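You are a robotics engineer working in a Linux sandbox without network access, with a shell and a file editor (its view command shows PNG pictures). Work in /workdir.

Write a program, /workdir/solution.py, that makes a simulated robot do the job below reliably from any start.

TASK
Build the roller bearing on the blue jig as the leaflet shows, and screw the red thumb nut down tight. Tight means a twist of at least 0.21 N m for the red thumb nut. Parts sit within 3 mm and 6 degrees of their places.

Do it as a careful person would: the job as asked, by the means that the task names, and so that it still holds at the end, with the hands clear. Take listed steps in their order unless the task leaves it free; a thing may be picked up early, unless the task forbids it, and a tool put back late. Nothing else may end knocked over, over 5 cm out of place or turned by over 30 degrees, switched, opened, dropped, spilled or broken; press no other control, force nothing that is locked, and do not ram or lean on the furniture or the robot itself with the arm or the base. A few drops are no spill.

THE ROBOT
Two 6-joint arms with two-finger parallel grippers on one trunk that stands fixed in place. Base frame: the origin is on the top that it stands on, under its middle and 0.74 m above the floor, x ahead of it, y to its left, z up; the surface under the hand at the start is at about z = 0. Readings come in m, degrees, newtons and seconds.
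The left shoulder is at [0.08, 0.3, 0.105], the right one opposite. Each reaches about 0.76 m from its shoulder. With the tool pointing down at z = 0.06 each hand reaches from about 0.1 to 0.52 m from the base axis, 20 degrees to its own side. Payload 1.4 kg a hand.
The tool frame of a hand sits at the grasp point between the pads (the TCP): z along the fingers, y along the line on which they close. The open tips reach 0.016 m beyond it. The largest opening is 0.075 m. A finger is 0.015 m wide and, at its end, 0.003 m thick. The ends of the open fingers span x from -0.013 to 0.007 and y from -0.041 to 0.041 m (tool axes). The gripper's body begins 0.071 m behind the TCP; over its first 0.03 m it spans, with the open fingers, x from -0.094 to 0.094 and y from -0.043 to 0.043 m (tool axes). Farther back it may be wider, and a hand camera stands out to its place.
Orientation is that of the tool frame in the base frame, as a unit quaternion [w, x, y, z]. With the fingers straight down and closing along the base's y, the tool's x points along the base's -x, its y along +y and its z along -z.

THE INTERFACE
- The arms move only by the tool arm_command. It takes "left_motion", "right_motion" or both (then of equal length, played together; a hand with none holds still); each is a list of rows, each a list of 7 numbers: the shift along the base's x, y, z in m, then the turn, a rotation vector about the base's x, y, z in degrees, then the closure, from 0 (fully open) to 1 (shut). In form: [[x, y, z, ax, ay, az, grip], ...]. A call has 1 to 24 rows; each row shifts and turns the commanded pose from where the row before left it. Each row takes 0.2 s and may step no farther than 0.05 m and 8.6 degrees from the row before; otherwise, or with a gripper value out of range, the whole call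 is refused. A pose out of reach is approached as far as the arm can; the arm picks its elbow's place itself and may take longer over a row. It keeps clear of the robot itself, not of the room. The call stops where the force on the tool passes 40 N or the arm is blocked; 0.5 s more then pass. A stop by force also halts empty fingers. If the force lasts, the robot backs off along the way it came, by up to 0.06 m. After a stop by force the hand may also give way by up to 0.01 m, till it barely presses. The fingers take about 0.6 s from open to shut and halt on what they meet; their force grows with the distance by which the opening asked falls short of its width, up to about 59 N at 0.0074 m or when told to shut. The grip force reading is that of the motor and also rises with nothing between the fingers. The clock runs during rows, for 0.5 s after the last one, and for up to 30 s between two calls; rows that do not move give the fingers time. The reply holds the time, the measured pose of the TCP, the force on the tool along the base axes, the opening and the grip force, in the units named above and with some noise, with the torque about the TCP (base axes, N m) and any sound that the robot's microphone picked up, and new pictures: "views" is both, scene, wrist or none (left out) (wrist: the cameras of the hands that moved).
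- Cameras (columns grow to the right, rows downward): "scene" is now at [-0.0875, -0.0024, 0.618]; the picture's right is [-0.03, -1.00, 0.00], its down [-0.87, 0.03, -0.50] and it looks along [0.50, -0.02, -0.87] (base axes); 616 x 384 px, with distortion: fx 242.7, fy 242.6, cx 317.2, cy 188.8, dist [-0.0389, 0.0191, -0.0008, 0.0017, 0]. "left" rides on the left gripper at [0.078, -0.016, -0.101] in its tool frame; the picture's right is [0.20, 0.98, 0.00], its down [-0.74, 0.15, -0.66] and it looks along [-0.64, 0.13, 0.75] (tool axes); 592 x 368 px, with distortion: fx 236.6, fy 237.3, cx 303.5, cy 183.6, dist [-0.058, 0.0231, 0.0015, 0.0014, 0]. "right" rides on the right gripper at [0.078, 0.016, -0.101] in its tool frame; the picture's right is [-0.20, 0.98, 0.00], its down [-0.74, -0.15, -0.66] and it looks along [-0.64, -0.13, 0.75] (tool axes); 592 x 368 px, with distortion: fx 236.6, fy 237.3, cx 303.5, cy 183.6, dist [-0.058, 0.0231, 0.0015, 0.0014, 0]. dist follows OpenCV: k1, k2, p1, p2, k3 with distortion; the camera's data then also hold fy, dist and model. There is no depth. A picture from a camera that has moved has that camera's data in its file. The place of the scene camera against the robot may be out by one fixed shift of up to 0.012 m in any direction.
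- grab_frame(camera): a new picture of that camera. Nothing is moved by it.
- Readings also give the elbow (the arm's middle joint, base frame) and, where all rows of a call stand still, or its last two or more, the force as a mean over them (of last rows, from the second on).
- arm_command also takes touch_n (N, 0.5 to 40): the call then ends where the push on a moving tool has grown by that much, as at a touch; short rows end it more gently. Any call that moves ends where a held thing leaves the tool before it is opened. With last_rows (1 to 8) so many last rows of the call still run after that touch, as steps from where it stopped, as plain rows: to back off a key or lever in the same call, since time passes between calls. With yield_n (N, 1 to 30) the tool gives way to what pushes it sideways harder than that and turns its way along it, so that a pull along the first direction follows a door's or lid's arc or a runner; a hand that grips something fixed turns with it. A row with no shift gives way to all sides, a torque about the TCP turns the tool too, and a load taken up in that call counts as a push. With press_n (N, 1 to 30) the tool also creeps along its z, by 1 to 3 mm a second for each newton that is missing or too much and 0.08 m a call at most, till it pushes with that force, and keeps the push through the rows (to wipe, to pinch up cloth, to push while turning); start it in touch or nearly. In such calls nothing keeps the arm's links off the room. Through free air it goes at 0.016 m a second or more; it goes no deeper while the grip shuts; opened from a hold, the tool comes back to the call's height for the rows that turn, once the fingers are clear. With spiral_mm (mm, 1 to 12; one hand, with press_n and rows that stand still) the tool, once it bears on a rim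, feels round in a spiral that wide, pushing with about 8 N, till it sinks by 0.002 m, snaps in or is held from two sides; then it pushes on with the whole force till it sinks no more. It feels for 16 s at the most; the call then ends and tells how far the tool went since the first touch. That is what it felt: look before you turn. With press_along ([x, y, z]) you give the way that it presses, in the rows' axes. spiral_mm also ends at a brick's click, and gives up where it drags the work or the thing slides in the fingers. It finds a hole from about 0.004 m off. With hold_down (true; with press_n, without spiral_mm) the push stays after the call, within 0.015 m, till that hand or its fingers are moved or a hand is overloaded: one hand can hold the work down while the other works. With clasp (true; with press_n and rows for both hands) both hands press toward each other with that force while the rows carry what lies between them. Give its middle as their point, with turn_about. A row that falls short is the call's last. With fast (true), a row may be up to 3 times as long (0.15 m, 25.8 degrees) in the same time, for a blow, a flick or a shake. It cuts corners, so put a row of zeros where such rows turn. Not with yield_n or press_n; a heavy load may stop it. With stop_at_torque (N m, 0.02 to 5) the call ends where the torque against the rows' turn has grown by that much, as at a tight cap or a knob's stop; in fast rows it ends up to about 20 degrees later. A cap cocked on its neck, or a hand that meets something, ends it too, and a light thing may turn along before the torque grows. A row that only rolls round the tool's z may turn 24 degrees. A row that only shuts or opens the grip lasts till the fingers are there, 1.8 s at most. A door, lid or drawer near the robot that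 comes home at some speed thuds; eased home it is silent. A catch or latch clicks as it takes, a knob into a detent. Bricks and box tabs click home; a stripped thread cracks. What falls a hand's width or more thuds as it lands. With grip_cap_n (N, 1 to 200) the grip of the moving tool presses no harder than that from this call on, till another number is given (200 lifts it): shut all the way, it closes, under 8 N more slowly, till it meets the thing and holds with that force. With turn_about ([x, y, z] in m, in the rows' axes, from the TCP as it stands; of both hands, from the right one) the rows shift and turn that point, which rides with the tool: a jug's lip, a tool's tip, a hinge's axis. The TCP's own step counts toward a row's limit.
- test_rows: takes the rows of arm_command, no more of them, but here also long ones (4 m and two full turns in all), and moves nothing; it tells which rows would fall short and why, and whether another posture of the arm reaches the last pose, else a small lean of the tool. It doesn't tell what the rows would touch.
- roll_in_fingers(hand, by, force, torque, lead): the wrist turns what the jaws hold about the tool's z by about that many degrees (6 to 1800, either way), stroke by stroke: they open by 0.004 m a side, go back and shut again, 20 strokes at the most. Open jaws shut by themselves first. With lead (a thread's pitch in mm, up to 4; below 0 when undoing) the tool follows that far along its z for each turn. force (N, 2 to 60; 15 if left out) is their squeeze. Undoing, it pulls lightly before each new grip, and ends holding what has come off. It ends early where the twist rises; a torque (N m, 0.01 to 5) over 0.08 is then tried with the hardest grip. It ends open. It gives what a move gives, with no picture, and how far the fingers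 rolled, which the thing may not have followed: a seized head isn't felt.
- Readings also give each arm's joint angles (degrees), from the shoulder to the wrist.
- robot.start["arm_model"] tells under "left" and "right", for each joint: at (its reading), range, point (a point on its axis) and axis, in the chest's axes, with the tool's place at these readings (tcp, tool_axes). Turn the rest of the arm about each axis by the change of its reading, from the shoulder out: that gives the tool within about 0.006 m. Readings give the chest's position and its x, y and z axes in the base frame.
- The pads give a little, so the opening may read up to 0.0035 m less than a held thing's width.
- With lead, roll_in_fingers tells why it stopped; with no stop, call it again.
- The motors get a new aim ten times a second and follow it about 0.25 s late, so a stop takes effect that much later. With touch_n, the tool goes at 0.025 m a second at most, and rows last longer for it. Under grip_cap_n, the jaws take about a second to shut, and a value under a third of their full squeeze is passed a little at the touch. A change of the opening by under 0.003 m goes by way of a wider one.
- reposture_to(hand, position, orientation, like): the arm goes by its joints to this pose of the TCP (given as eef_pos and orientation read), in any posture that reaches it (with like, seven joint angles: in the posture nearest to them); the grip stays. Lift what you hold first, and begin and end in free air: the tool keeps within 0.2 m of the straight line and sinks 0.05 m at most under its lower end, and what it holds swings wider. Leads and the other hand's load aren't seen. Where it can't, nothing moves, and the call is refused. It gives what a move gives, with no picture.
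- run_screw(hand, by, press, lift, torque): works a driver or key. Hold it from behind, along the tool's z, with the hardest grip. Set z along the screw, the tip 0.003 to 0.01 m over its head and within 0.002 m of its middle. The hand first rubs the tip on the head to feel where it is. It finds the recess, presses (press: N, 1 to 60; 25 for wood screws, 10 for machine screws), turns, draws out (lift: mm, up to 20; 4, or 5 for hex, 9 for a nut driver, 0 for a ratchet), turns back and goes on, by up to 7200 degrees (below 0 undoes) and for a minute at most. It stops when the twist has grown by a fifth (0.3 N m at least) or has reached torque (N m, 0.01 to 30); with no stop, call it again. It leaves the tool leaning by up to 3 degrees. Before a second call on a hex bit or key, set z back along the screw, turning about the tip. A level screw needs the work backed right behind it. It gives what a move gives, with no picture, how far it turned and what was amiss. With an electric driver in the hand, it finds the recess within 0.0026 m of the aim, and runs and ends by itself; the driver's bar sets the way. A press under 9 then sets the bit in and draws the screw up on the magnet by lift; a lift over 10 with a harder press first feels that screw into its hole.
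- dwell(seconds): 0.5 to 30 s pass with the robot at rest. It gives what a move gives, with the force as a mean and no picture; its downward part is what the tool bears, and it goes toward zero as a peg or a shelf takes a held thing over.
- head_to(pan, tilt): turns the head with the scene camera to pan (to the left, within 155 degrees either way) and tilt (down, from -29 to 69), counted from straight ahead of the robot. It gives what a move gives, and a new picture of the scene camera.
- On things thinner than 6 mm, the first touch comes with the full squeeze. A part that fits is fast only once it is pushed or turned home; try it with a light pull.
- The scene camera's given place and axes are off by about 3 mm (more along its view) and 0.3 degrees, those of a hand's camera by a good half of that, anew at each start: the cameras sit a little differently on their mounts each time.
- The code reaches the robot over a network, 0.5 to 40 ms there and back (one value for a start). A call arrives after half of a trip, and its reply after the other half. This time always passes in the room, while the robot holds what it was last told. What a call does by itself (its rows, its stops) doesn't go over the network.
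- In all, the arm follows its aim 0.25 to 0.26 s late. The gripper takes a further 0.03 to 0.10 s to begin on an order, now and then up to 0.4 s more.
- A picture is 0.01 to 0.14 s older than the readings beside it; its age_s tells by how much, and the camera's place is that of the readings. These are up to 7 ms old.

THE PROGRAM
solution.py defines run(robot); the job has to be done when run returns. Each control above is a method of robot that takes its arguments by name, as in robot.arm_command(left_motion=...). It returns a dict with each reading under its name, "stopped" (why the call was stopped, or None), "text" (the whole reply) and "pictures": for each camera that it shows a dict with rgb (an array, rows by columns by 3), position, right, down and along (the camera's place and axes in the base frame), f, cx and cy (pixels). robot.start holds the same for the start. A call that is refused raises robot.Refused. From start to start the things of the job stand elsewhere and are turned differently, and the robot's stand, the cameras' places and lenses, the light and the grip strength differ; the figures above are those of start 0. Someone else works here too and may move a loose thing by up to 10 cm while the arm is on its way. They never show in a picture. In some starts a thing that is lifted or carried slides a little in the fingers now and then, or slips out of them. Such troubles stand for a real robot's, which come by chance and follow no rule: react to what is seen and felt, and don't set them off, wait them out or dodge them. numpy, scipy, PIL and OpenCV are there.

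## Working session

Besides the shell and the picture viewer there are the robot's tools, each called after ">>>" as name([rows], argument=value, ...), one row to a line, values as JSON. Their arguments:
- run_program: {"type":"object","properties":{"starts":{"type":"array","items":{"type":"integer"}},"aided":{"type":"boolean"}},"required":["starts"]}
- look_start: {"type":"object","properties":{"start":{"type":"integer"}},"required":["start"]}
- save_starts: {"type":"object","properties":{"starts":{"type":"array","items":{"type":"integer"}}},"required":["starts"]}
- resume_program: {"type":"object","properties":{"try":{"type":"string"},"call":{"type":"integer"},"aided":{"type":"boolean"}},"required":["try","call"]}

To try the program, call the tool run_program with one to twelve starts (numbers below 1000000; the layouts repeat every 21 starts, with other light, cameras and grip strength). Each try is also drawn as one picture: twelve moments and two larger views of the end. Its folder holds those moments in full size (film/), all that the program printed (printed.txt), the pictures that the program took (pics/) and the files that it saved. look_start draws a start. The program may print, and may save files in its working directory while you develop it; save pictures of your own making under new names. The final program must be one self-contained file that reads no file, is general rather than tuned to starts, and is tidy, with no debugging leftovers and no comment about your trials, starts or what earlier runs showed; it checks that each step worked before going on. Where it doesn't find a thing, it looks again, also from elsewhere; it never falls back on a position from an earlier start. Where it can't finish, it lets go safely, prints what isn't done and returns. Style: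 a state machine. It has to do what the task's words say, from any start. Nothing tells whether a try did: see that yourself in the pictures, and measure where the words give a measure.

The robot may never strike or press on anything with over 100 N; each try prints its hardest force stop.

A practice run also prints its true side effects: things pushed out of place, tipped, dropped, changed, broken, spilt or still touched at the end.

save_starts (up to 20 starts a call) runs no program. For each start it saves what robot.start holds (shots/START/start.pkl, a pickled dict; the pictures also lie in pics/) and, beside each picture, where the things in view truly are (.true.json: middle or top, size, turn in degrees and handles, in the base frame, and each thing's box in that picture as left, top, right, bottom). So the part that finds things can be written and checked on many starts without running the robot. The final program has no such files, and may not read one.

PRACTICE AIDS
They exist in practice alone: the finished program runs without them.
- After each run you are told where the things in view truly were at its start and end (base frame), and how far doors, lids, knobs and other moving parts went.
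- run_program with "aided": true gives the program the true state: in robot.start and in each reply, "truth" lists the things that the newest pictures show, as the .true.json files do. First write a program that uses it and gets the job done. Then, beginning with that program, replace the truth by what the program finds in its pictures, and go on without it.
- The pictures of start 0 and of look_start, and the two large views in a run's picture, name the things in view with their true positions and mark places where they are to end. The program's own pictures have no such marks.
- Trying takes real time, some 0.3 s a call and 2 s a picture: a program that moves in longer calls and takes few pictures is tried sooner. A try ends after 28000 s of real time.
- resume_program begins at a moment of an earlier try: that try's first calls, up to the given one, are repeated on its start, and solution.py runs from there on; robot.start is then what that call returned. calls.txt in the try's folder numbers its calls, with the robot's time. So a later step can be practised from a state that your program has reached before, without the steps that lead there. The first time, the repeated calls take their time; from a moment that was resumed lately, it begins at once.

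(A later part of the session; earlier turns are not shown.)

```bash
cd /workdir && cat src/l_bench.py src/j_parts.py; cat exp/hook.py; ls runs | tail -8
```

```text
# --------------------------------------------------------------------------
# What is known of the bench
# --------------------------------------------------------------------------

ROUGH_SIGHT = np.array([0.02] * 3 + [0.06] * 3)
FINE_SIGHT = np.array([3 * MM] * 3 + [1 * DEG] * 3)
NEARBY = 0.12
BEARING = (0.0, 46 * MM, PLATE_TOP, 46 * MM)
POCKET_ORDER = (0, 6, 3, 9, 1, 7, 4, 10, 2, 8, 5, 11)
STEPS = (INNER, CAGE) + (ROLLER,) * POCKETS + (OUTER, ANGLE, DISC, NUT)


class Bench:
    """The jig, the tray, the leaflet, the loose parts and those that are built in.

    The poses of the built parts are given in the jig's frame.
    """

    def __init__(self, jig, tray, leaflet, eyes):
        self.marks = [Mark(jig, jig_shape)] + ([Mark(tray, tray_shape)] if tray else [])
        self.leaflet, self.head = leaflet, HeadEye()
        self.calibration = Calibration(eyes + [self.head] + self.marks)
        self.loose, self.built, self.last_loss = [], [], jig.p

    @property
    def jig(self):
        return self.marks[0].pose

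    @property
    def next_kind(self):
        return STEPS[len(self.built)] if len(self.built) < len(STEPS) else None

    def seat(self, kind):
        """Where the next part of a kind belongs, in the jig's frame."""
        place = self.built[:2][-1].pose.p if kind in (CAGE, OUTER) else np.zeros(3)
        if kind is ROLLER:
            place = self.built[1].pose.to_world(heading(POCKET_ORDER[len(self.built) - 2] * POCKET_STEP) * (PITCH_RADIUS + 0.2 * MM))
        return np.array([place[0], place[1], kind.seat])

    def entry(self, kind):
        """Where the next part of a kind enters its place, in the base frame."""
        return self.jig.to_world(self.seat(kind) * [1, 1, 0] + UP * kind.entry)

    def pocket_rim(self, offsets):
        """How high above its entry a roller lands at these offsets from it: on the inner ring or on the prongs."""
        outward = offsets @ unit((self.entry(ROLLER) - self.jig.p) * [1, 1, 0])
        return PLATE_TOP - ROLLER.entry + np.where(outward < -1.1 * MM, INNER.height, CAGE_TOP)

    def standing(self):
        """Every part with its pose in the base frame."""
        return [(part, part.pose) for part in self.loose] + [(part, self.jig @ part.pose) for part in self.built]

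    def covers(self, without=None):
        return [(pose, part.kind.tube) for part, pose in self.standing() if part is not without]

    def ground(self, place):
        """The level on which a loose part would stand at a place; None where none can."""
        ahead, aside, _ = self.leaflet.to_local(place)
        on_robot = any((np.abs(place - arm_base(hand))[:2] < [0.045, 0.107]).all() for hand in SIDE)
        if (on_robot or np.linalg.norm(place) < TRUNK_FOOT or flat_distance(place, self.jig.p) < CAGE.radius + 4 * MM
                or (ahead > 0 and abs(aside) < LEAFLET_HALF * (1 + 4 * ahead))):
            return None
        inside = max((half - np.abs(mark.pose.to_local(place)[:2])).min() for mark, half in zip(self.marks, (PLATE_HALF, TRAY_HALF)))
        return PLATE_TOP if inside > 0 else 0.0 if inside < -4 * MM else None

    def space(self, fine=False, without=None, floor=-0.01):
        """The obstacles: all the parts (without the one to be taken) if fine, else a level above them."""
        space = Space(floor if fine else CLUTTER_TOP)
        space.add_leaflet(self.leaflet, 0.01)
        if fine:
            for mark, half in zip(self.marks, (PLATE_HALF, TRAY_HALF)):
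                space.add_slab(mark.pose, half, PLATE_TOP)
            for tube in (POST, STUD):
                space.add_column(self.jig.p, tube[1], tube[3])
            if without and self.built:
                space.add_column(self.jig.p, PITCH_RADIUS + ROLLER.radius, INNER.seat + INNER.height)
            for part in self.loose:
                if part.kind is FALLEN and part is not without:
                    space.add_capsule(*part.pose.to_world(block((-6 * MM, 6 * MM), [0], [ROLLER.radius])), 9 * MM)
                elif part is not without:
                    space.add_column(part.pose.p, part.kind.radius, part.pose.p[2] + part.kind.height)
        else:
            space.add_column(self.jig.p, OUTER.radius, OUTER.seat + OUTER.height)
            space.add_column(self.jig.p, INNER.radius, DISC.seat + DISC.height)
            space.add_column(self.jig.p, NUT.radius, STUD[3])
        return space

    def sight(self, eye, state, view, covers=(), rough=False):
        """Check a camera against the jig and the tray, and set the view's pose right."""
        covers, on_jig = self.covers() + list(covers), None
        for mark in self.marks[::-1]:
            near = [cover for cover in covers if flat_distance(cover[0].p, mark.pose.p) < 0.2]
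            fit = (fit_outline(view, mark.shape, mark.pose, ROUGH_SIGHT, 0.035, covers=near, reaches=(8, 5, 3, 2, 1.5, 1.5)) if rough
                   else fit_outline(view, mark.shape, mark.pose, FINE_SIGHT, covers=near, reaches=(4, 2, 1.5, 1.5)))
            if fit.support > 0.8 and fit.count > (50 if rough else 30):
                on_jig = self.calibration.add(eye, state, mark, view, fit)
        view.pose = on_jig or eye.camera(state)

    def in_plain_sight(self, view, part):
        rim = circle_edge(part.kind.radius, part.kind.height, STEEL, 12).points + part.pose.p
        return view.shows(view.project(rim), 4).all() and not any(
            behind(pose.to_local(rim), pose.to_local(view.pose.p), tube).any() for pose, tube in self.covers(part))

    def refresh(self, view, middle, half=NEARBY):
        """Bring the loose parts around middle up to date with a view; returns the known ones in it."""
        seen = []
        for part in [part for part in self.loose if flat_distance(part.pose.p, middle) < half]:
            again = recognise(view, part)
            if again:
                part.kind, part.pose, part.merit = again.kind, again.pose, max(again.merit, part.merit)
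                seen.append(part)
            elif self.in_plain_sight(view, part):
                self.forget(part)
                self.last_loss = part.pose.p
            elif part.kind in ROLLERS:
                part.merit = 0.0

        def ground(place):
            taken = any(flat_distance(place, part.pose.p) < part.kind.core + 6 * MM for part in self.loose if part.merit)
            hidden = behind((place + UP * 0.02 - self.jig.p)[None], view.pose.p - self.jig.p, BEARING)[0]
            return None if taken or hidden else self.ground(place)

        kinds = self.wanted() + [FALLEN] * (ROLLER in self.wanted())
        self.add(find_parts(view, kinds, middle, (half, half), ground))
        self.add(find_parts(view, [kind for kind in kinds if kind.radius < 0.02], middle, (half, half), ground, PLATE_TOP))
        return seen

    def forget(self, part):
        self.loose = [other for other in self.loose if other is not part]

    def watch_built(self, view, covers):
        """Follow the small shifts on the jig of what the next part has to fit: the inner ring, then the cage."""
        if 0 < len(self.built) <= 2 + POCKETS:
            part = self.built[:2][-1]
            shape = partial(filled_cage_shape, POCKET_ORDER[:len(self.built) - 2]) if part.kind is CAGE else part.kind.shape
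            covers = covers + [(self.jig, POST), (self.jig, STUD)] + [(self.jig @ self.built[0].pose, INNER.tube)] * (part.kind is CAGE)
            spread = np.array([1 * MM, 1 * MM, 0.1 * MM, 1e-3, 1e-3, 2 * DEG if part.kind.turn else 1e-4])
            fit = fit_outline(view, shape, self.jig @ part.pose, spread, covers=covers, reaches=(4, 2.5, 1.5, 1.5))
            if fit.support > 0.5 and fit.count > 25:
                part.pose = upright(self.jig.inv() @ fit.pose, part.pose.p[2])

    def seated(self, view, kind):
        """The pose on the jig of the next part, if a view shows it in its place."""
        pose = self.jig @ Pose(self.seat(kind))
        spread = np.array([1 * MM, 1 * MM, 0.2 * MM, 1e-3, 1e-3, 3 * DEG if kind.turn else 1e-4])
        covers = [(self.jig, tube) for tube in (POST, STUD) if tube[3] > kind.seat + kind.height]
        shape = kind.shape if kind is ROLLER else kind.close
        fit = fit_outline(view, shape, pose, spread, covers=covers, reaches=(4, 2.5, 1.5, 1.5), slack=0.7 * MM)
        if fit.support > 0.7 and fit.count >= 12 and flat_distance(fit.pose.p, pose.p) < 1.8 * MM:
            return upright(self.jig.inv() @ fit.pose, kind.seat)
        return None

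    def wanted(self):
        return [kind for kind in KINDS if kind in STEPS[len(self.built):]]

    def add(self, parts):
        """Take in newly seen parts; there is but one of each kind, except for the rollers."""
        for part in parts:
            rivals = [other for other in self.loose if other.kind is part.kind and part.kind not in ROLLERS]
            if all(part.merit > min(other.merit, 0.9) for other in rivals):
                self.loose = [other for other in self.loose if other not in rivals] + [part]
        self.loose = distinct(self.loose)


# --------------------------------------------------------------------------
# The loose parts
# --------------------------------------------------------------------------


@dataclass(eq=False)
class Kind:
    """A kind of part.  Lengths are given in mm."""

    name: str
    shape: object   # its outline, see fit_outline
    cue: object     # its colour against the bench
    mass: float
    size: tuple     # radius and height
    face: tuple     # bore, radius and height of the flat ring by which it is spotted
    beside: tuple   # radii between which the bench shows around that ring
    pinch: tuple    # where the fingertips hold it: ahead of its axis, beside it, above its foot
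    widths: tuple   # the opening on the way to it, the least and the most when it is held
    levels: tuple   # its foot above the jig's plate: where it enters, is let go, and is seated
    turn: float = 0.0   # after what turn it looks the same; 0 if it is round
    close: object = None   # its outline from close by, if that differs

    def __post_init__(self):
        for name in ("size", "face", "beside", "pinch", "widths", "levels"):
            setattr(self, name, np.array(getattr(self, name)) * MM)
        self.close = self.close or self.shape
        self.radius, self.height = self.size
        self.core = self.radius if self.face[0] else 7.5 * MM
        self.tube = (max(self.face[0] - 1 * MM, 0.0), self.radius, 0.0, self.height)
        self.entry, self.release, self.seat = self.levels + PLATE_TOP


INNER = Kind("inner ring", inner_ring_shape, STEEL, 0.29, (32.5, 31), (23, 28.5, 31), (35, 42),
             (0, 0, 11.5), (75, 53, 60), (44.5, 0, 0))
CAGE = Kind("cage", cage_shape, BRASS, 0.15, (41.5, 27), (32, 43, 12), (54, 62),
            (27.4, 0, 9), (75, 57, 67), (5, 0, 0), POCKET_STEP)
ROLLER = Kind("roller", roller_shape, STEEL, 0.035, (7.5, 25), (0, 6, 25), (11, 17),
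              (0, 0, 15.5), (32, 10, 16), (28, 17.5, 5), close=held_roller_shape)
OUTER = Kind("outer ring", outer_ring_shape, STEEL, 0.47, (50, 36), (45, 49.5, 36), (53, 59),
             (0, 47.2, 20), (26, 1.5, 8), (30, 12, 0))
ANGLE = Kind("angle ring", angle_ring_shape, STEEL, 0.14, (32.5, 14), (23, 30, 12), (36, 43),
             (0, 0, 6.8), (75, 50, 66), (44.5, 31, 31))
DISC = Kind("clamp disc", disc_shape, BLACK, 0.17, (27, 10), (6, 23, 8), (32, 38),
            (0, 0, 2.2), (72, 48, 55), (69, 45, 45), close=close_disc_shape)
NUT = Kind("thumb nut", nut_shape, RED, 0.03, (15, 16), (5, 14, 12), (24, 30),
           (0, 0, 3.5), (50, 26, 34), (69, 60, 55), close=close_nut_shape)
FALLEN = Kind("fallen roller", fallen_roller_shape, BRIGHT, 0.035, (14, 15), (0, 7, 13), (17, 23),
              (0, 0, 2), (36, 10, 27), (0, 0, 0), np.pi)
KINDS = (OUTER, CAGE, INNER, ANGLE, DISC, NUT, ROLLER)
ROLLERS = (ROLLER, FALLEN)


class Part:
    """A part as it was last seen; pose is that of the middle of its foot."""

    def __init__(self, kind, pose, merit=1.0):
        self.kind, self.pose, self.merit, self.brought = kind, pose, merit, False


def spot(view, kind, middle, half, level):
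    """The places on a level, best first, where the colours in a view suggest a kind of part."""
    plan = Plan(view, level + kind.face[2], middle, half)
    shade = plan.rgb @ kind.cue
    inside, beside = plan.ring(*kind.face[:2]), plan.ring(*kind.beside)
    shares = [plan.total(1, kernel) for kernel in (inside, beside)]
    score = (plan.mean(shade, inside, 0.01) - plan.mean(shade, beside, 0.01)) * (np.minimum(*shares) > 0.4)
    if not level:
        score *= ramp(plan.mean(plan.bench(), beside, 0.01), 0.15, 0.45)
    return [place + UP * level for place, _ in plan.peaks(score, 0.04, max(kind.radius / 2, 0.012), 40)]


def fit_part(view, kind, place, search=4 * MM):
    """The best fit of a part that stands near place."""
    pose = Pose(place)
    if kind.turn:
        shifts = grid_shifts(search + 2 * MM, 1.5 * MM)
        pose = max((Pose(place, rot_z(turn)) for turn in np.arange(0, kind.turn, 5 * DEG)),
                   key=lambda p: match_scores(view, kind.shape(p.to_local(view.pose.p)).moved(p), shifts).max())
    depth = 1.5 * MM if kind.radius > 0.02 else 0.1 * MM
    spread = np.array([8 * MM, 8 * MM, depth, 0.005, 0.005, 0.1 if kind.turn else 1e-4])
    return fit_outline(view, kind.shape, pose, spread, search, reaches=(2.5, 2, 2), slack=1.1 * MM)


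def identify(view, kind, place, search=4 * MM, expected=False):
    """The part of a kind that a view shows near place, or None."""
    fit = fit_part(view, kind, place, search)
    if fit.support > (0.6 if expected else 0.85 if kind in ROLLERS else 0.72) and fit.count >= (24 if kind is FALLEN else 14):
        return Part(kind, upright(fit.pose, place[2]), fit.support * min(1, fit.count / 24) * (0.9 if place[2] else 1))
    return None


def recognise(view, part):
    """A known part as a view shows it, or None; a roller may turn out to lie, or to stand."""
    found = [identify(view, part.kind, part.pose.p, 10 * MM, expected=True)]
    if part.kind in ROLLERS and not (found[0] and found[0].merit > 0.95):
        found.append(identify(view, FALLEN if part.kind is ROLLER else ROLLER, part.pose.p, 12 * MM))
    return max(filter(None, found), key=lambda again: again.merit, default=None)


def find_parts(view, kinds, middle, half, ground, level=0.0):
    """The parts of these kinds that a view shows on a level around middle.

    ground(place) gives the level on which a part can stand there, or None.
    """
    found = []
    for kind in kinds:
        places = [place for place in spot(view, kind, middle, half, level) if ground(place) == level]
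        if kind in ROLLERS:
            places = [place for place in places if all(flat_distance(place, big.pose.p) > big.kind.radius + 0.012
                                                       for big in found if big.kind not in ROLLERS)]
        found += filter(None, (identify(view, kind, place) for place in places[:{ROLLER: 20, FALLEN: 8}.get(kind, 3)]))
    return distinct(found)


def distinct(parts):
    """Of parts that would stand in the same place, the one that was seen best."""
    kept = []
    for part in sorted(parts, key=lambda p: (p.kind in ROLLERS, -p.merit)):
        if all(flat_distance(part.pose.p, other.pose.p) > part.kind.core + other.kind.core - 1.5 * MM for other in kept):
            kept.append(part)
    return kept


# ======================= development hook (not part of the final program) =======================
import io, os, pickle, sys, time, traceback
np.set_printoptions(precision=2, suppress=True, linewidth=200)
_G = globals()
_LOG = open('trace.txt', 'w')
_S = {'calls': 0, 'robot': None, 'job': None, 'views': 0, 'reply': None, 'fits': [], 'state': ''}
def log(*a):
    r = _S['reply']; print(f"[{_S['calls']:3d} {r['time_s'] if r else 0:6.1f}]", *a, file=_LOG, flush=True)
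class _Pk(pickle.Pickler):
    def persistent_id(self, o):
        if o is _S['robot']: return 'robot'
        if isinstance(o, (type, type(log), Kind)):
            for k, v in _G.items():
                if v is o and getattr(o, '__module__', __name__) == __name__: return k
        if isinstance(o, dict) and 'pictures' in o and o is not _S['reply']: return ('small', {k: v for k, v in o.items() if k not in ('pictures', 'truth', 'text')})
class _Up(pickle.Unpickler):
    def persistent_load(self, k): return _S['robot'] if k == 'robot' else k[1] if isinstance(k, tuple) else _G[k]
class _Robot:
    def __init__(self, r): self._r = r; self.start = r.start; self.Refused = r.Refused
    def __getattr__(self, name):
        f = getattr(self._r, name)
        def call(*a, **k):
            t = time.time(); r = f(*a, **k); _S['calls'] += 1
            if 'time_s' in r: _S['reply'] = r
            h = k.get('hand') or ('left' if 'left_motion' in k else 'right' if 'right_motion' in k else None)
            if h and h + '_eef_pos' in r:
                log('   ', name, h, len(k.get(h + '_motion', [])), 'p', np.array(r[h + '_eef_pos']) * 1e3, 'w %.1f' % (r[h + '_gripper_width'] * 1e3), 'F', r[h + '_ft_force'], 'T', r[h + '_ft_torque'][2],
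                    *(['STOP', r['stopped']] if r.get('stopped') else []), *[(x, r[x]) for x in r if 'sound' in x or 'heard' in x], '%.1fs' % (time.time() - t))
            else: log('   ', name, k)
            return r
        return call
def _wrap(cls, name, after=None, before=None):
    f = getattr(cls, name) if cls else _G[name]
    def g(*a, **k):
        b = before(*a, **k) if before else None
        r = f(*a, **k)
        if after: after(r, b, *a, **k)
        return r
    g.__name__ = name
    setattr(cls, name, g) if cls else _G.__setitem__(name, g)
def _fit(r, b, view, shape, pose, *a, **k):
    who = sys._getframe(2).f_code.co_name
    if who == 'check_mount' and _S['calls']: return
    if who in ('fit_part', 'find_slab', 'find_leaflet') and not (who == 'fit_part' and sys._getframe(3).f_code.co_name == 'refresh' and _S['job'].move and flat_distance(pose.p, _S['job'].move.part.pose.p) < 0.005): return
    d = pose.twist_to(r.pose); nm = getattr(shape, '__name__', 'filled_cage')
    if r.count or who != 'sight': log('      fit', who, nm, 'sup %.2f n %d' % (r.support, r.count), 'd', d[:3] * 1e3, d[3:] / DEG)
    view.__dict__.setdefault('fits', []).append((who, nm, pose, r.pose, view.pose, r.support))
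def _flush():
    for n, view, extra in _S['fits']:
        with open(f'view{n:03d}.pkl', 'wb') as f:
            d = {k: v for k, v in view.__dict__.items() if k not in ('raw', 'rgb', 'hidden')}
            d['raw8'] = cv2.imencode('.png', (view.raw * 255).round().astype(np.uint8))[1]; d['hid8'] = cv2.imencode('.png', view.hidden)[1]
            d['gain'] = view.rgb.sum((0, 1)) / view.raw.sum((0, 1)); d.update(extra); _Pk(f).dump(d)
    _S['fits'] = []
def _look(view, b, job, *a, **k):
    h = job.hand; n = _S['calls']; _flush()
    _S['fits'].append((n, view, dict(hand=h.name, state=h.arm.state, tool=h.tool, held=h.held, kind=h.part and h.part.kind, jig=job.bench.jig, opening=h.arm.opening, phase=_S['state'],
                                     built=[(p.kind, p.pose) for p in job.bench.built], truth=_S['reply'].get('truth'))))
    m = h.eye.tool(*h.arm.state).twist_to(h.tool); log('      look bias', m[:3] * 1e3, m[3:] / DEG)
def _swung(r, b, hand, point, goal):
    log('      swung', r[[1, 3, 4]] / DEG, 'part-goal', (point - goal) * 1e3, *(['tilt', hand.part_pose.R[:2, 2] / DEG] if hand.part else []), 'q', hand.arm.q / DEG)
def _follow(r, b, arm, legs, *a, **k):
    with open('follow.pkl', 'ab') as f: pickle.dump((_S['state'], arm.name, r, arm.q, arm.load, arm.learnt, k.get('settle', a[1] if len(a) > 1 else 1), legs[-1][1], arm.lead(*r)), f)
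    log('      miss', (arm.links - legs[-1][0]) / DEG, 'mm', (forward(arm.name, arm.links).p - forward(arm.name, legs[-1][0]).p) * 1e3)
def _trim(r, b, arm, links, tol): log('      trim miss', ((arm.links - links) / DEG)[[1, 3, 4]])
def _move(m, b, *a):
    log('   move', m and (m.hand.name, m.part.kind.name, m.part.pose.p * 1e3, 'pitch %.0f' % (np.arcsin(m.grip.R[0, 2]) / DEG), 'cost %.2f' % m.cost, 'q', m.pick.above / DEG, 'direct', m.direct), 'cpu %.1f' % (time.process_time() - b))
def _hold(r, b, hand, view, standing=False):
    held = hand.held; log('      held', r, held.p * 1e3, held.R[:, 2] / DEG, 'vs plan', (held @ _S['job'].move.grip).p * 1e3)
_wrap(None, 'fit_outline', _fit); _wrap(Job, 'look', _look); _wrap(Hand, 'swung', _swung); _wrap(Arm, 'follow', _follow); _wrap(Arm, 'trim', _trim)
_wrap(Planner, 'next_move', _move, lambda *a: time.process_time()); _wrap(Hand, 'measure_held', _hold)
def _state(name):
    f = getattr(Job, name)
    def g(self):
        _flush(); _S['state'] = name; b = self.bench
        log('==', name, len(b.built) if b else '', *([[(p.kind.name[:3], *(p.pose.p[:2] * 1e3).round().astype(int).tolist()) for p in b.loose]] if b and _S.get('last') == 'survey' else []))
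        if name == 'choose' and b.built: log('   built', [(p.kind.name[:3], p.pose.p[:2] * 1e3, round(p.pose.yaw / DEG, 1)) for p in b.built[:2]], 'jig', b.jig.p * 1e3, round(b.jig.yaw / DEG, 1))
        _S['last'] = name
        if name in SAVE:
            with open(f"job{_S['calls']:03d}.pkl", 'wb') as fh: _Pk(fh).dump((self, name, _S['calls']))
        if STOP and STOP(self, name) or not RESUME and _S['reply']['time_s'] > 1350: log('hook stop'); return None
        return f(self)
    g.__name__ = name; setattr(Job, name, g)
_src = open(__file__).read() if '__file__' in _G else ''
for _n in STATES: _state(_n)
_print = print
def print(*a, **k):
    if 'file' not in k: log('PRINT', *a)
    _print(*a, **k)
def run(robot):
    _S['robot'] = robot = _Robot(robot); _S['reply'] = robot.start
    try:
        if RESUME:
            job, name, _S['calls'] = _Up(open(RESUME, 'rb')).load()
            if 'PATCH' in _G: PATCH(job)
            name = RESUME_STATE or name
        else: job, name = Job(robot), 'begin'
        _S['job'] = job; job.run(getattr(job, name))
    except Exception:
        log(traceback.format_exc()); _print(traceback.format_exc()[-900:])
    _flush(); log('end'); _print('calls', _S['calls'], 'built', len(_S['job'].bench.built))
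027_start109
028_start109
029_start105
030_start107
030_start108
031_start3
032_start126
032_start129
```

```bash
cd /workdir && sed -n '/^\[17[6-9] /,/^\[190 /p' runs/032_start129/trace.txt | cut -c1-260 | head -70; echo ......; sed -n '/^\[27[6-9] /,/^\[292 /p' runs/032_start129/trace.txt | cut -c1-260 | head -70
```

```text
[176  428.8]     arm_command right 3 p [ 489.7 -241.5   30.4] w 31.3 F [-0.8, -0.1, 0.1] T 0.0 1.4s
[176  428.8]       trim miss [-0.04 -0.5   0.42]
[177  429.7]     arm_command right 1 p [ 490.  -242.    30.5] w 13.7 F [0.7, 0.9, 0.3] T 0.0 2.7s
[177  429.7]       fit sight tray_shape sup 1.00 n 12 d [ 0.91 -1.09  0.16] [ 0.77 -0.36 -0.18]
[177  429.7]       look bias [0. 0. 0.] [-0. -0.  0.]
[177  429.7]       fit measure_held held_roller_shape sup 0.62 n 16 d [ 0.27 -0.81  0.  ] [-0.01 -0.02  0.  ]
[177  429.7]       held True [-0.91 -0.68 30.32] [  0.25   0.91 -57.29] vs plan [-0.77 -0.17 -1.67]
[177  429.7] == set_down 6
[178  435.1]     arm_command right 23 p [175.  -72.3  83.8] w 13.7 F [-0.5, 0.2, 0.1] T -0.01 9.6s
[178  435.1]       miss [ 0.08  1.13 -0.73  0.56  0.44  0.83] mm [-1.55  1.87 -1.49]
[178  435.1]       fit sight tray_shape sup 0.99 n 257 d [-0.42  1.19 -0.21] [ 0.03 -0.19  0.2 ]
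[178  435.1]       look bias [ 0.65 -0.61  0.06] [-0.06  0.   -0.17]
[179  441.5]     arm_command right 9 p [175.4 -71.8  30.5] w 13.7 F [1.0, 1.0, 3.9] T -0.02 7.5s
[179  441.5]       miss [-0.01  0.42 -0.97  0.98  0.12  0.2 ] mm [0.1  1.12 2.24]
[180  444.5]     arm_command right 7 p [174.3 -72.5  82.8] w 25.8 F [0.8, 0.1, -1.2] T 0.01 3.0s
[180  444.5]       miss [ 0.06  0.81  0.35 -0.26  0.02 -0.01] mm [-0.74 -0.66 -4.76]
[180  444.5] == choose 6
[180  444.5]    built [('inn', array([-0.97,  0.48]), -0.0), ('cag', array([-0.25,  0.39]), 0.3)] jig [318.76  70.27   0.  ] 0.0
[180  444.5]    move ('right', 'roller', array([  85.27, -179.11,    0.  ]), 'pitch -15', 'cost 0.55', 'q', array([ 51.78, -15.84,  41.21,  76.33,  10.03,  37.74]), 'direct', False) cpu 2.1
[180  444.5] == approach 6
[181  449.1]     arm_command right 9 p [  86.3 -174.6   83. ] w 31.6 F [0.0, 1.9, 0.1] T -0.02 6.0s
[181  449.1]       miss [ 0.11  1.03  0.46 -1.02  0.39 -0.11] mm [-0.18  1.75 -4.1 ]
[181  449.1]       fit sight tray_shape sup 1.00 n 10 d [-0.81  0.01 -0.78] [ 0.18 -0.1  -0.19]
[181  449.1]       look bias [-0.  0.  0.] [-0. -0.  0.]
[181  449.1] == grasp 6
[182  450.5]     arm_command right 8 p [  85.5 -175.4   77.6] w 31.6 F [0.6, 0.4, 0.5] T 0.0 1.4s
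[182  450.5] PRINT Setback: the right arm stopped: right hand out of reach, approached as far as the arm can
[182  450.5] == recover 6
[183  451.3]     reposture_to right 0 p [  84.7 -176.7   82.3] w 31.6 F [1.1, 0.5, -0.5] T 0.02 0.9s
[184  453.1]     arm_command right 6 p [  84.6 -176.   111. ] w 31.6 F [1.2, -0.4, -0.9] T 0.03 3.5s
[184  453.1]       miss [ 0.07 -0.4   0.12  0.07 -0.03 -0.03] mm [-0.61 -0.69  0.37]
[184  453.1]       fit sight tray_shape sup 1.00 n 23 d [-3.92 -0.25  1.37] [-0.25 -0.12  0.08]
[184  453.1]       look bias [-0.  0.  0.] [-0.  0.  0.]
[184  453.1] == choose 6
[184  453.1]    built [('inn', array([-0.97,  0.48]), -0.0), ('cag', array([-0.25,  0.39]), 0.3)] jig [318.76  70.27   0.  ] 0.0
[184  453.1]    move ('right', 'roller', array([  83.33, -180.29,    0.  ]), 'pitch 0', 'cost 1.34', 'q', array([ 92.42, -28.01,  44.19,  73.1 ,   1.18, -40.58]), 'direct', False) cpu 2.4
[184  453.1] == approach 6
[185  461.2]     arm_command right 19 p [  80.7 -180.1   87.9] w 31.6 F [0.2, 1.3, 0.5] T -0.04 8.4s
[185  461.2]       miss [-0.4   0.37 -0.62  0.34 -0.1  -0.03] mm [1.08 1.07 1.99]
[185  461.2]       fit sight tray_shape sup 0.98 n 53 d [-3.39 -2.4   4.12] [-0.9  -0.54 -0.62]
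[185  461.2]       fit sight jig_shape sup 0.98 n 53 d [-1.22  0.51  0.31] [-0.02  0.11 -0.25]
[185  461.2]       look bias [ 0.37 -0.41 -0.01] [-0.05 -0.1  -0.03]
[185  461.2] == grasp 6
[186  462.9]     arm_command right 8 p [  80.2 -181.1   78.9] w 31.6 F [0.6, 1.6, 1.1] T -0.02 1.6s
[186  462.9] PRINT Setback: the right arm stopped: right hand out of reach, approached as far as the arm can
[186  462.9] == recover 6
[187  463.7]     reposture_to right 0 p [  80.4 -182.2   80.4] w 31.6 F [0.6, 0.6, -1.9] T -0.02 0.8s
[188  465.4]     arm_command right 6 p [  81.3 -182.7  108. ] w 31.6 F [-0.2, 0.5, -0.6] T 0.0 3.6s
[188  465.4]       miss [ 0.04 -0.05  0.41 -0.07 -0.08 -0.09] mm [ 0.26 -1.29 -1.49]
[188  465.4]       fit sight tray_shape sup 0.95 n 62 d [-0.91 -0.28  0.18] [0.04 0.52 0.12]
[188  465.4]       fit sight jig_shape sup 1.00 n 56 d [-0.22  0.13 -0.06] [ 0.05 -0.1  -0.19]
[188  465.4]       look bias [ 0.15 -0.12  0.01] [-0.04 -0.05  0.04]
[188  465.4] == choose 6
[188  465.4]    built [('inn', array([-0.97,  0.48]), -0.0), ('cag', array([-0.25,  0.39]), 0.3)] jig [318.53  69.96   0.  ] -0.0
[188  465.4]    move ('left', 'roller', array([119.86, -61.51,   0.  ]), 'pitch 0', 'cost 0.08', 'q', array([-79.02,  31.14, -16.81,  75.28,  -2.63,  -4.89]), 'direct', True) cpu 1.3
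[188  465.4] == approach 6
[189  473.7]     arm_command right 24 p [ 131.3 -542.3  146.4] w 75.1 F [-1.2, 1.9, -0.8] T 0.03 7.5s
[190  475.1]     arm_command right 4 p [   9.2 -573.7  147.9] w 75.1 F [-0.1, 1.3, -0.3] T 0.06 2.2s
......
[276  632.6]     arm_command left 3 p [339.1 101.1  77.5] w 13.5 F [0.0, -0.3, 0.4] T 0.0 1.5s
[276  632.6]       trim miss [-1.11  0.01 -0.  ]
[277  633.4]     arm_command left 1 p [339.3 101.4  77.5] w 13.5 F [-0.3, 0.9, -1.5] T 0.04 2.1s
[277  633.4]       fit sight jig_shape sup 0.98 n 94 d [-0.   -0.01  0.07] [ 0.13 -0.07  0.01]
[277  633.4]       look bias [ 0.05  0.07 -0.1 ] [-0.04  0.03  0.  ]
[277  633.4]       fit measure_held held_roller_shape sup 1.00 n 28 d [ 0.15  0.14 -0.39] [ 0.21 -0.38  0.01]
[277  633.4]       held True [ 1.86  0.07 30.26] [  1.11  -0.06 -57.29] vs plan [ 2.48  0.03 -1.73]
[277  633.4]       fit watch_built filled_cage sup 0.80 n 78 d [0.11 0.11 0.04] [ 0.01 -0.01  0.09]
[277  633.4]       swung [1.06 0.04 0.24] part-goal [ 0.7  -1.37  6.06] tilt [-1.23  0.43] q [-27.43  19.76   2.66  66.79  -3.39 -59.19]
[278  634.8]     arm_command left 3 p [339.9 102.5  76.9] w 13.5 F [1.0, 0.4, 0.1] T -0.01 1.7s
[278  634.8]       trim miss [-1.06 -0.04  0.03]
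[278  634.8] == insert 10
[278  634.8]       swung [ 1.38 -0.07 -0.21] part-goal [1.3  0.02 7.56] tilt [-1.46 -0.01] q [-27.48  19.73   2.72  66.71  -2.88 -59.2 ]
[279  637.2]     arm_command left 9 p [338.  101.9  61.4] w 13.5 F [2.0, -0.8, -0.2] T -0.04 4.1s
[279  637.2]       miss [-0.03 -0.05 -0.11  0.16  0.05 -0.06] mm [-0.1  -0.02  0.74]
[279  637.2] == release 10
[280  639.4]     arm_command left 8 p [338.4 101.4 115.3] w 19.5 F [1.2, -0.5, 0.3] T 0.02 3.9s
[280  639.4]       miss [-0.06 -0.3  -0.61  0.42  0.04  0.05] mm [ 0.55 -0.51  4.29]
[280  639.4] == inspect 10
[280  639.4]       fit sight jig_shape sup 0.97 n 101 d [ 0.   -0.56 -0.25] [-0.08  0.11 -0.02]
[280  639.4]       look bias [-0.08  0.42  0.28] [ 0.05 -0.03  0.02]
[280  639.4]       fit watch_built filled_cage sup 0.86 n 95 d [-0.07 -0.12  0.02] [ 0.01 -0.01 -0.04]
[280  639.4]       fit seated roller_shape sup 0.96 n 23 d [0.15 0.23 0.06] [ 0. -0. -0.]
[280  639.4] == choose 11
[280  639.4]    built [('inn', array([-0.97,  0.48]), -0.0), ('cag', array([-0.44,  0.88]), 0.6)] jig [318.72  70.06   0.  ] -0.0
[280  639.4]    move ('left', 'roller', array([  84.51, -180.03,    0.  ]), 'pitch 40', 'cost 1.30', 'q', array([-82.66,  20.13,   5.15,  26.2 , -16.31,  16.33]), 'direct', False) cpu 6.5
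[280  639.4] == approach 11
[281  650.8]     arm_command left 20 p [  83.5 -170.7   90.7] w 32.8 F [-0.4, -0.4, 0.4] T 0.03 11.5s
[281  650.8]       miss [-0.04 -0.29  0.1   0.57  0.13 -0.6 ] mm [-0.74  2.59  0.47]
[281  650.8]       fit sight tray_shape sup 1.00 n 35 d [-3.79  3.02  2.62] [ 0.03 -0.02  0.1 ]
[281  650.8]       look bias [ 1.36 -0.49 -0.94] [ 0.03 -0.02  0.06]
[281  650.8] == grasp 11
[282  654.1]     arm_command left 8 p [  82.9 -173.2   37.4] w 32.8 F [-0.6, 0.4, -0.4] T 0.01 3.3s
[282  654.1]       miss [ 0.04  0.01  0.05  0.19 -0.04 -0.01] mm [ 0.07  0.97 -0.77]
[282  654.1]       swung [-0.08 -0.28  0.2 ] part-goal [-0.74  1.18 -1.15] q [-82.99  23.38  13.44  14.34 -16.29  16.  ]
[282  654.1]       trim miss [ 0.08  0.28 -0.2 ]
[283  655.0]     arm_command left 1 p [  82.9 -173.3   37.5] w 13.2 F [-0.4, -0.5, 0.5] T 0.02 2.7s
[283  655.0]       fit sight tray_shape sup 1.00 n 30 d [-2.38  1.27  0.15] [-0.74  0.12 -0.63]
[283  655.0]       look bias [ 0. -0.  0.] [0. 0. 0.]
[283  655.0]       fit measure_held held_roller_shape sup 0.67 n 24 d [-0.17 -1.02  1.23] [-0.02 -0.01  0.  ]
[283  655.0]       held True [12.7   0.19 29.32] [-36.65  -0.17 -44.04] vs plan [-2.33  0.09  0.2 ]
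[283  655.0] == set_down 11
[284  656.0]     arm_command left 10 p [  83.  -173.3   37.6] w 13.2 F [0.3, 1.0, 0.2] T 0.0 2.8s
[284  656.0] PRINT Setback: the left arm stopped: left hand out of reach, approached as far as the arm can
[284  656.0] == recover 11
[284  656.0] == set_down 11
[285  656.9]     reposture_to left 0 p [  82.7 -173.3   37.6] w 13.2 F [0.5, -2.0, 0.9] T 0.01 1.3s
[286  657.7]     arm_command left 10 p [  82.6 -173.3   37.6] w 13.2 F [0.0, -2.5, 1.5] T 0.03 2.3s
[286  657.7] PRINT Setback: the left arm stopped: left hand out of reach, approached as far as the arm can
[286  657.7] == recover 11
[286  657.7] == set_down 11
[287  658.6]     reposture_to left 0 p [  82.6 -173.3   37.6] w 13.2 F [0.9, -1.3, 1.5] T 0.01 1.3s
[288  659.4]     arm_command left 10 p [  82.6 -173.3   37.6] w 13.2 F [0.2, -0.9, 1.2] T 0.01 2.4s
[288  659.4] PRINT Setback: the left arm stopped: left hand out of reach, approached as far as the arm can
[288  659.4] == recover 11
[288  659.4] == set_down 11
[289  660.3]     reposture_to left 0 p [  82.6 -173.3   37.6] w 13.2 F [-0.5, -1.0, 0.8] T 0.02 1.3s
[290  661.1]     arm_command left 10 p [  82.4 -173.3   37.7] w 13.2 F [-0.1, -1.6, 0.5] T 0.04 2.5s
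[290  661.1] PRINT Setback: the left arm stopped: left hand out of reach, approached as far as the arm can
[290  661.1] == recover 11
[290  661.1] == set_down 11
[291  662.0]     reposture_to left 0 p [  82.4 -173.6   37.7] w 13.2 F [0.3, -0.9, 0.2] T 0.04 1.2s
[292  662.8]     arm_command left 10 p [  82.4 -173.6   37.7] w 13.2 F [0.7, -0.4, 0.1] T 0.02 2.3s
```

```bash
cd /workdir && cat exp/t_rows.py; cat exp/z9.py; ls runs/032_start129 | head -30; grep -n "reach" runs/032_start129/calls.txt | head -20 | cut -c1-400
```

```text
import pickle
def run(robot):
    arms={n:Arm(robot,n) for n in SIDE}; R=arms['right']; L=arms['left']; out=[]
    R.follow([(park_posture('right'),BRISK)])
    L.follow([(inverse('left',Pose((0.25,0.0,0.14),tool_axes(-50*DEG,10*DEG))),BRISK)],0.032)
    def probe(arm,poses,tag):
        qs=[inverse(arm.name,p) for p in poses]; qs=[q for q in qs if joint_room(q)>0]
        if len(qs)<2: return
        P=[forward(arm.name,q) for q in [arm.aim]+qs]
        rows=[[*(a.twist_to(b)/np.repeat([1,DEG],3)).tolist(),arm.grip] for a,b in zip(P,P[1:])]
        try: r=robot.test_rows(**{arm.name+'_motion':rows})
        except robot.Refused as e: print(tag,'refused',e); return
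        out.append((tag,qs,r['text'],R.q,L.q))
        if len(out)<3: print(tag,r['text'][:600],list(r))
    for x in (0.06,0.10,0.14):
        for yaw,pitch in ((15,0),(-80,0),(-80,25),(-30,10),(-130,10),(-175,0)):
            for z in (0.03,0.09):
                probe(L,[Pose((x,y,z),tool_axes(yaw*DEG,pitch*DEG)) for y in np.arange(-0.11,-0.25,-0.006)],('other',x,yaw,pitch,z))
    for a in (0,45,90):
        for yaw in (0,-90,-150,60):
            probe(L,[Pose(heading(a*DEG)*r+UP*0.03,tool_axes(yaw*DEG,0)) for r in np.arange(0.2,0.06,-0.006)],('trunk',a,yaw))
    for a in (0,-60):
        for yaw in (0,-90,90):
            for pitch in (0,-20):
                probe(L,[Pose(arm_base('left')*[1,1,0]+heading(a*DEG)*r+UP*0.03,tool_axes((a+yaw)*DEG,pitch*DEG)) for r in np.arange(0.22,0.08,-0.006)],('own',a,yaw,pitch))
    pickle.dump(out,open('rows.pkl','wb')); print(len(out))
from dev import *
import re
out=pickle.load(open('runs/031_start3/rows.pkl','rb'))
for tag,qs,text,rq,lq in out:
    m=re.search(r'row (\d+)',text); k=int(m.group(1))-1 if m else len(qs)-1; q=qs[k]; t=forward('left',q); P=t.to_world(hand_points(0.032))
    sp=Space(-1); sp.add_arm('right',rq); g=np.array([o(P) for o in sp.obstacles]); i,j=np.unravel_index(g.argmin(),g.shape)
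    own=min(capsule_gap(P,a,b,r-9*MM).min() for a,b,r in arm_capsules('left',q)[:2])
    why=re.search(r'\(row \d+: ([^;]*)',text)
    print(tag,'BAD' if m else 'ok ',k,'tcp',(t.p*1e3).round(),'gap %.0f'%(g.min()*1e3),'obst',i,'at',(P[j]*1e3).round(),'own %.0f'%(own*1e3),why.group(1)[4:] if why else '')
calls.txt
film
film.png
follow.pkl
job014.pkl
job015.pkl
job025.pkl
job027.pkl
job035.pkl
job037.pkl
job038.pkl
job039.pkl
job041.pkl
job042.pkl
job047.pkl
job048.pkl
job050.pkl
job052.pkl
job055.pkl
job056.pkl
job057.pkl
job058.pkl
job060.pkl
job061.pkl
job072.pkl
job073.pkl
job074.pkl
job075.pkl
job077.pkl
job078.pkl
```

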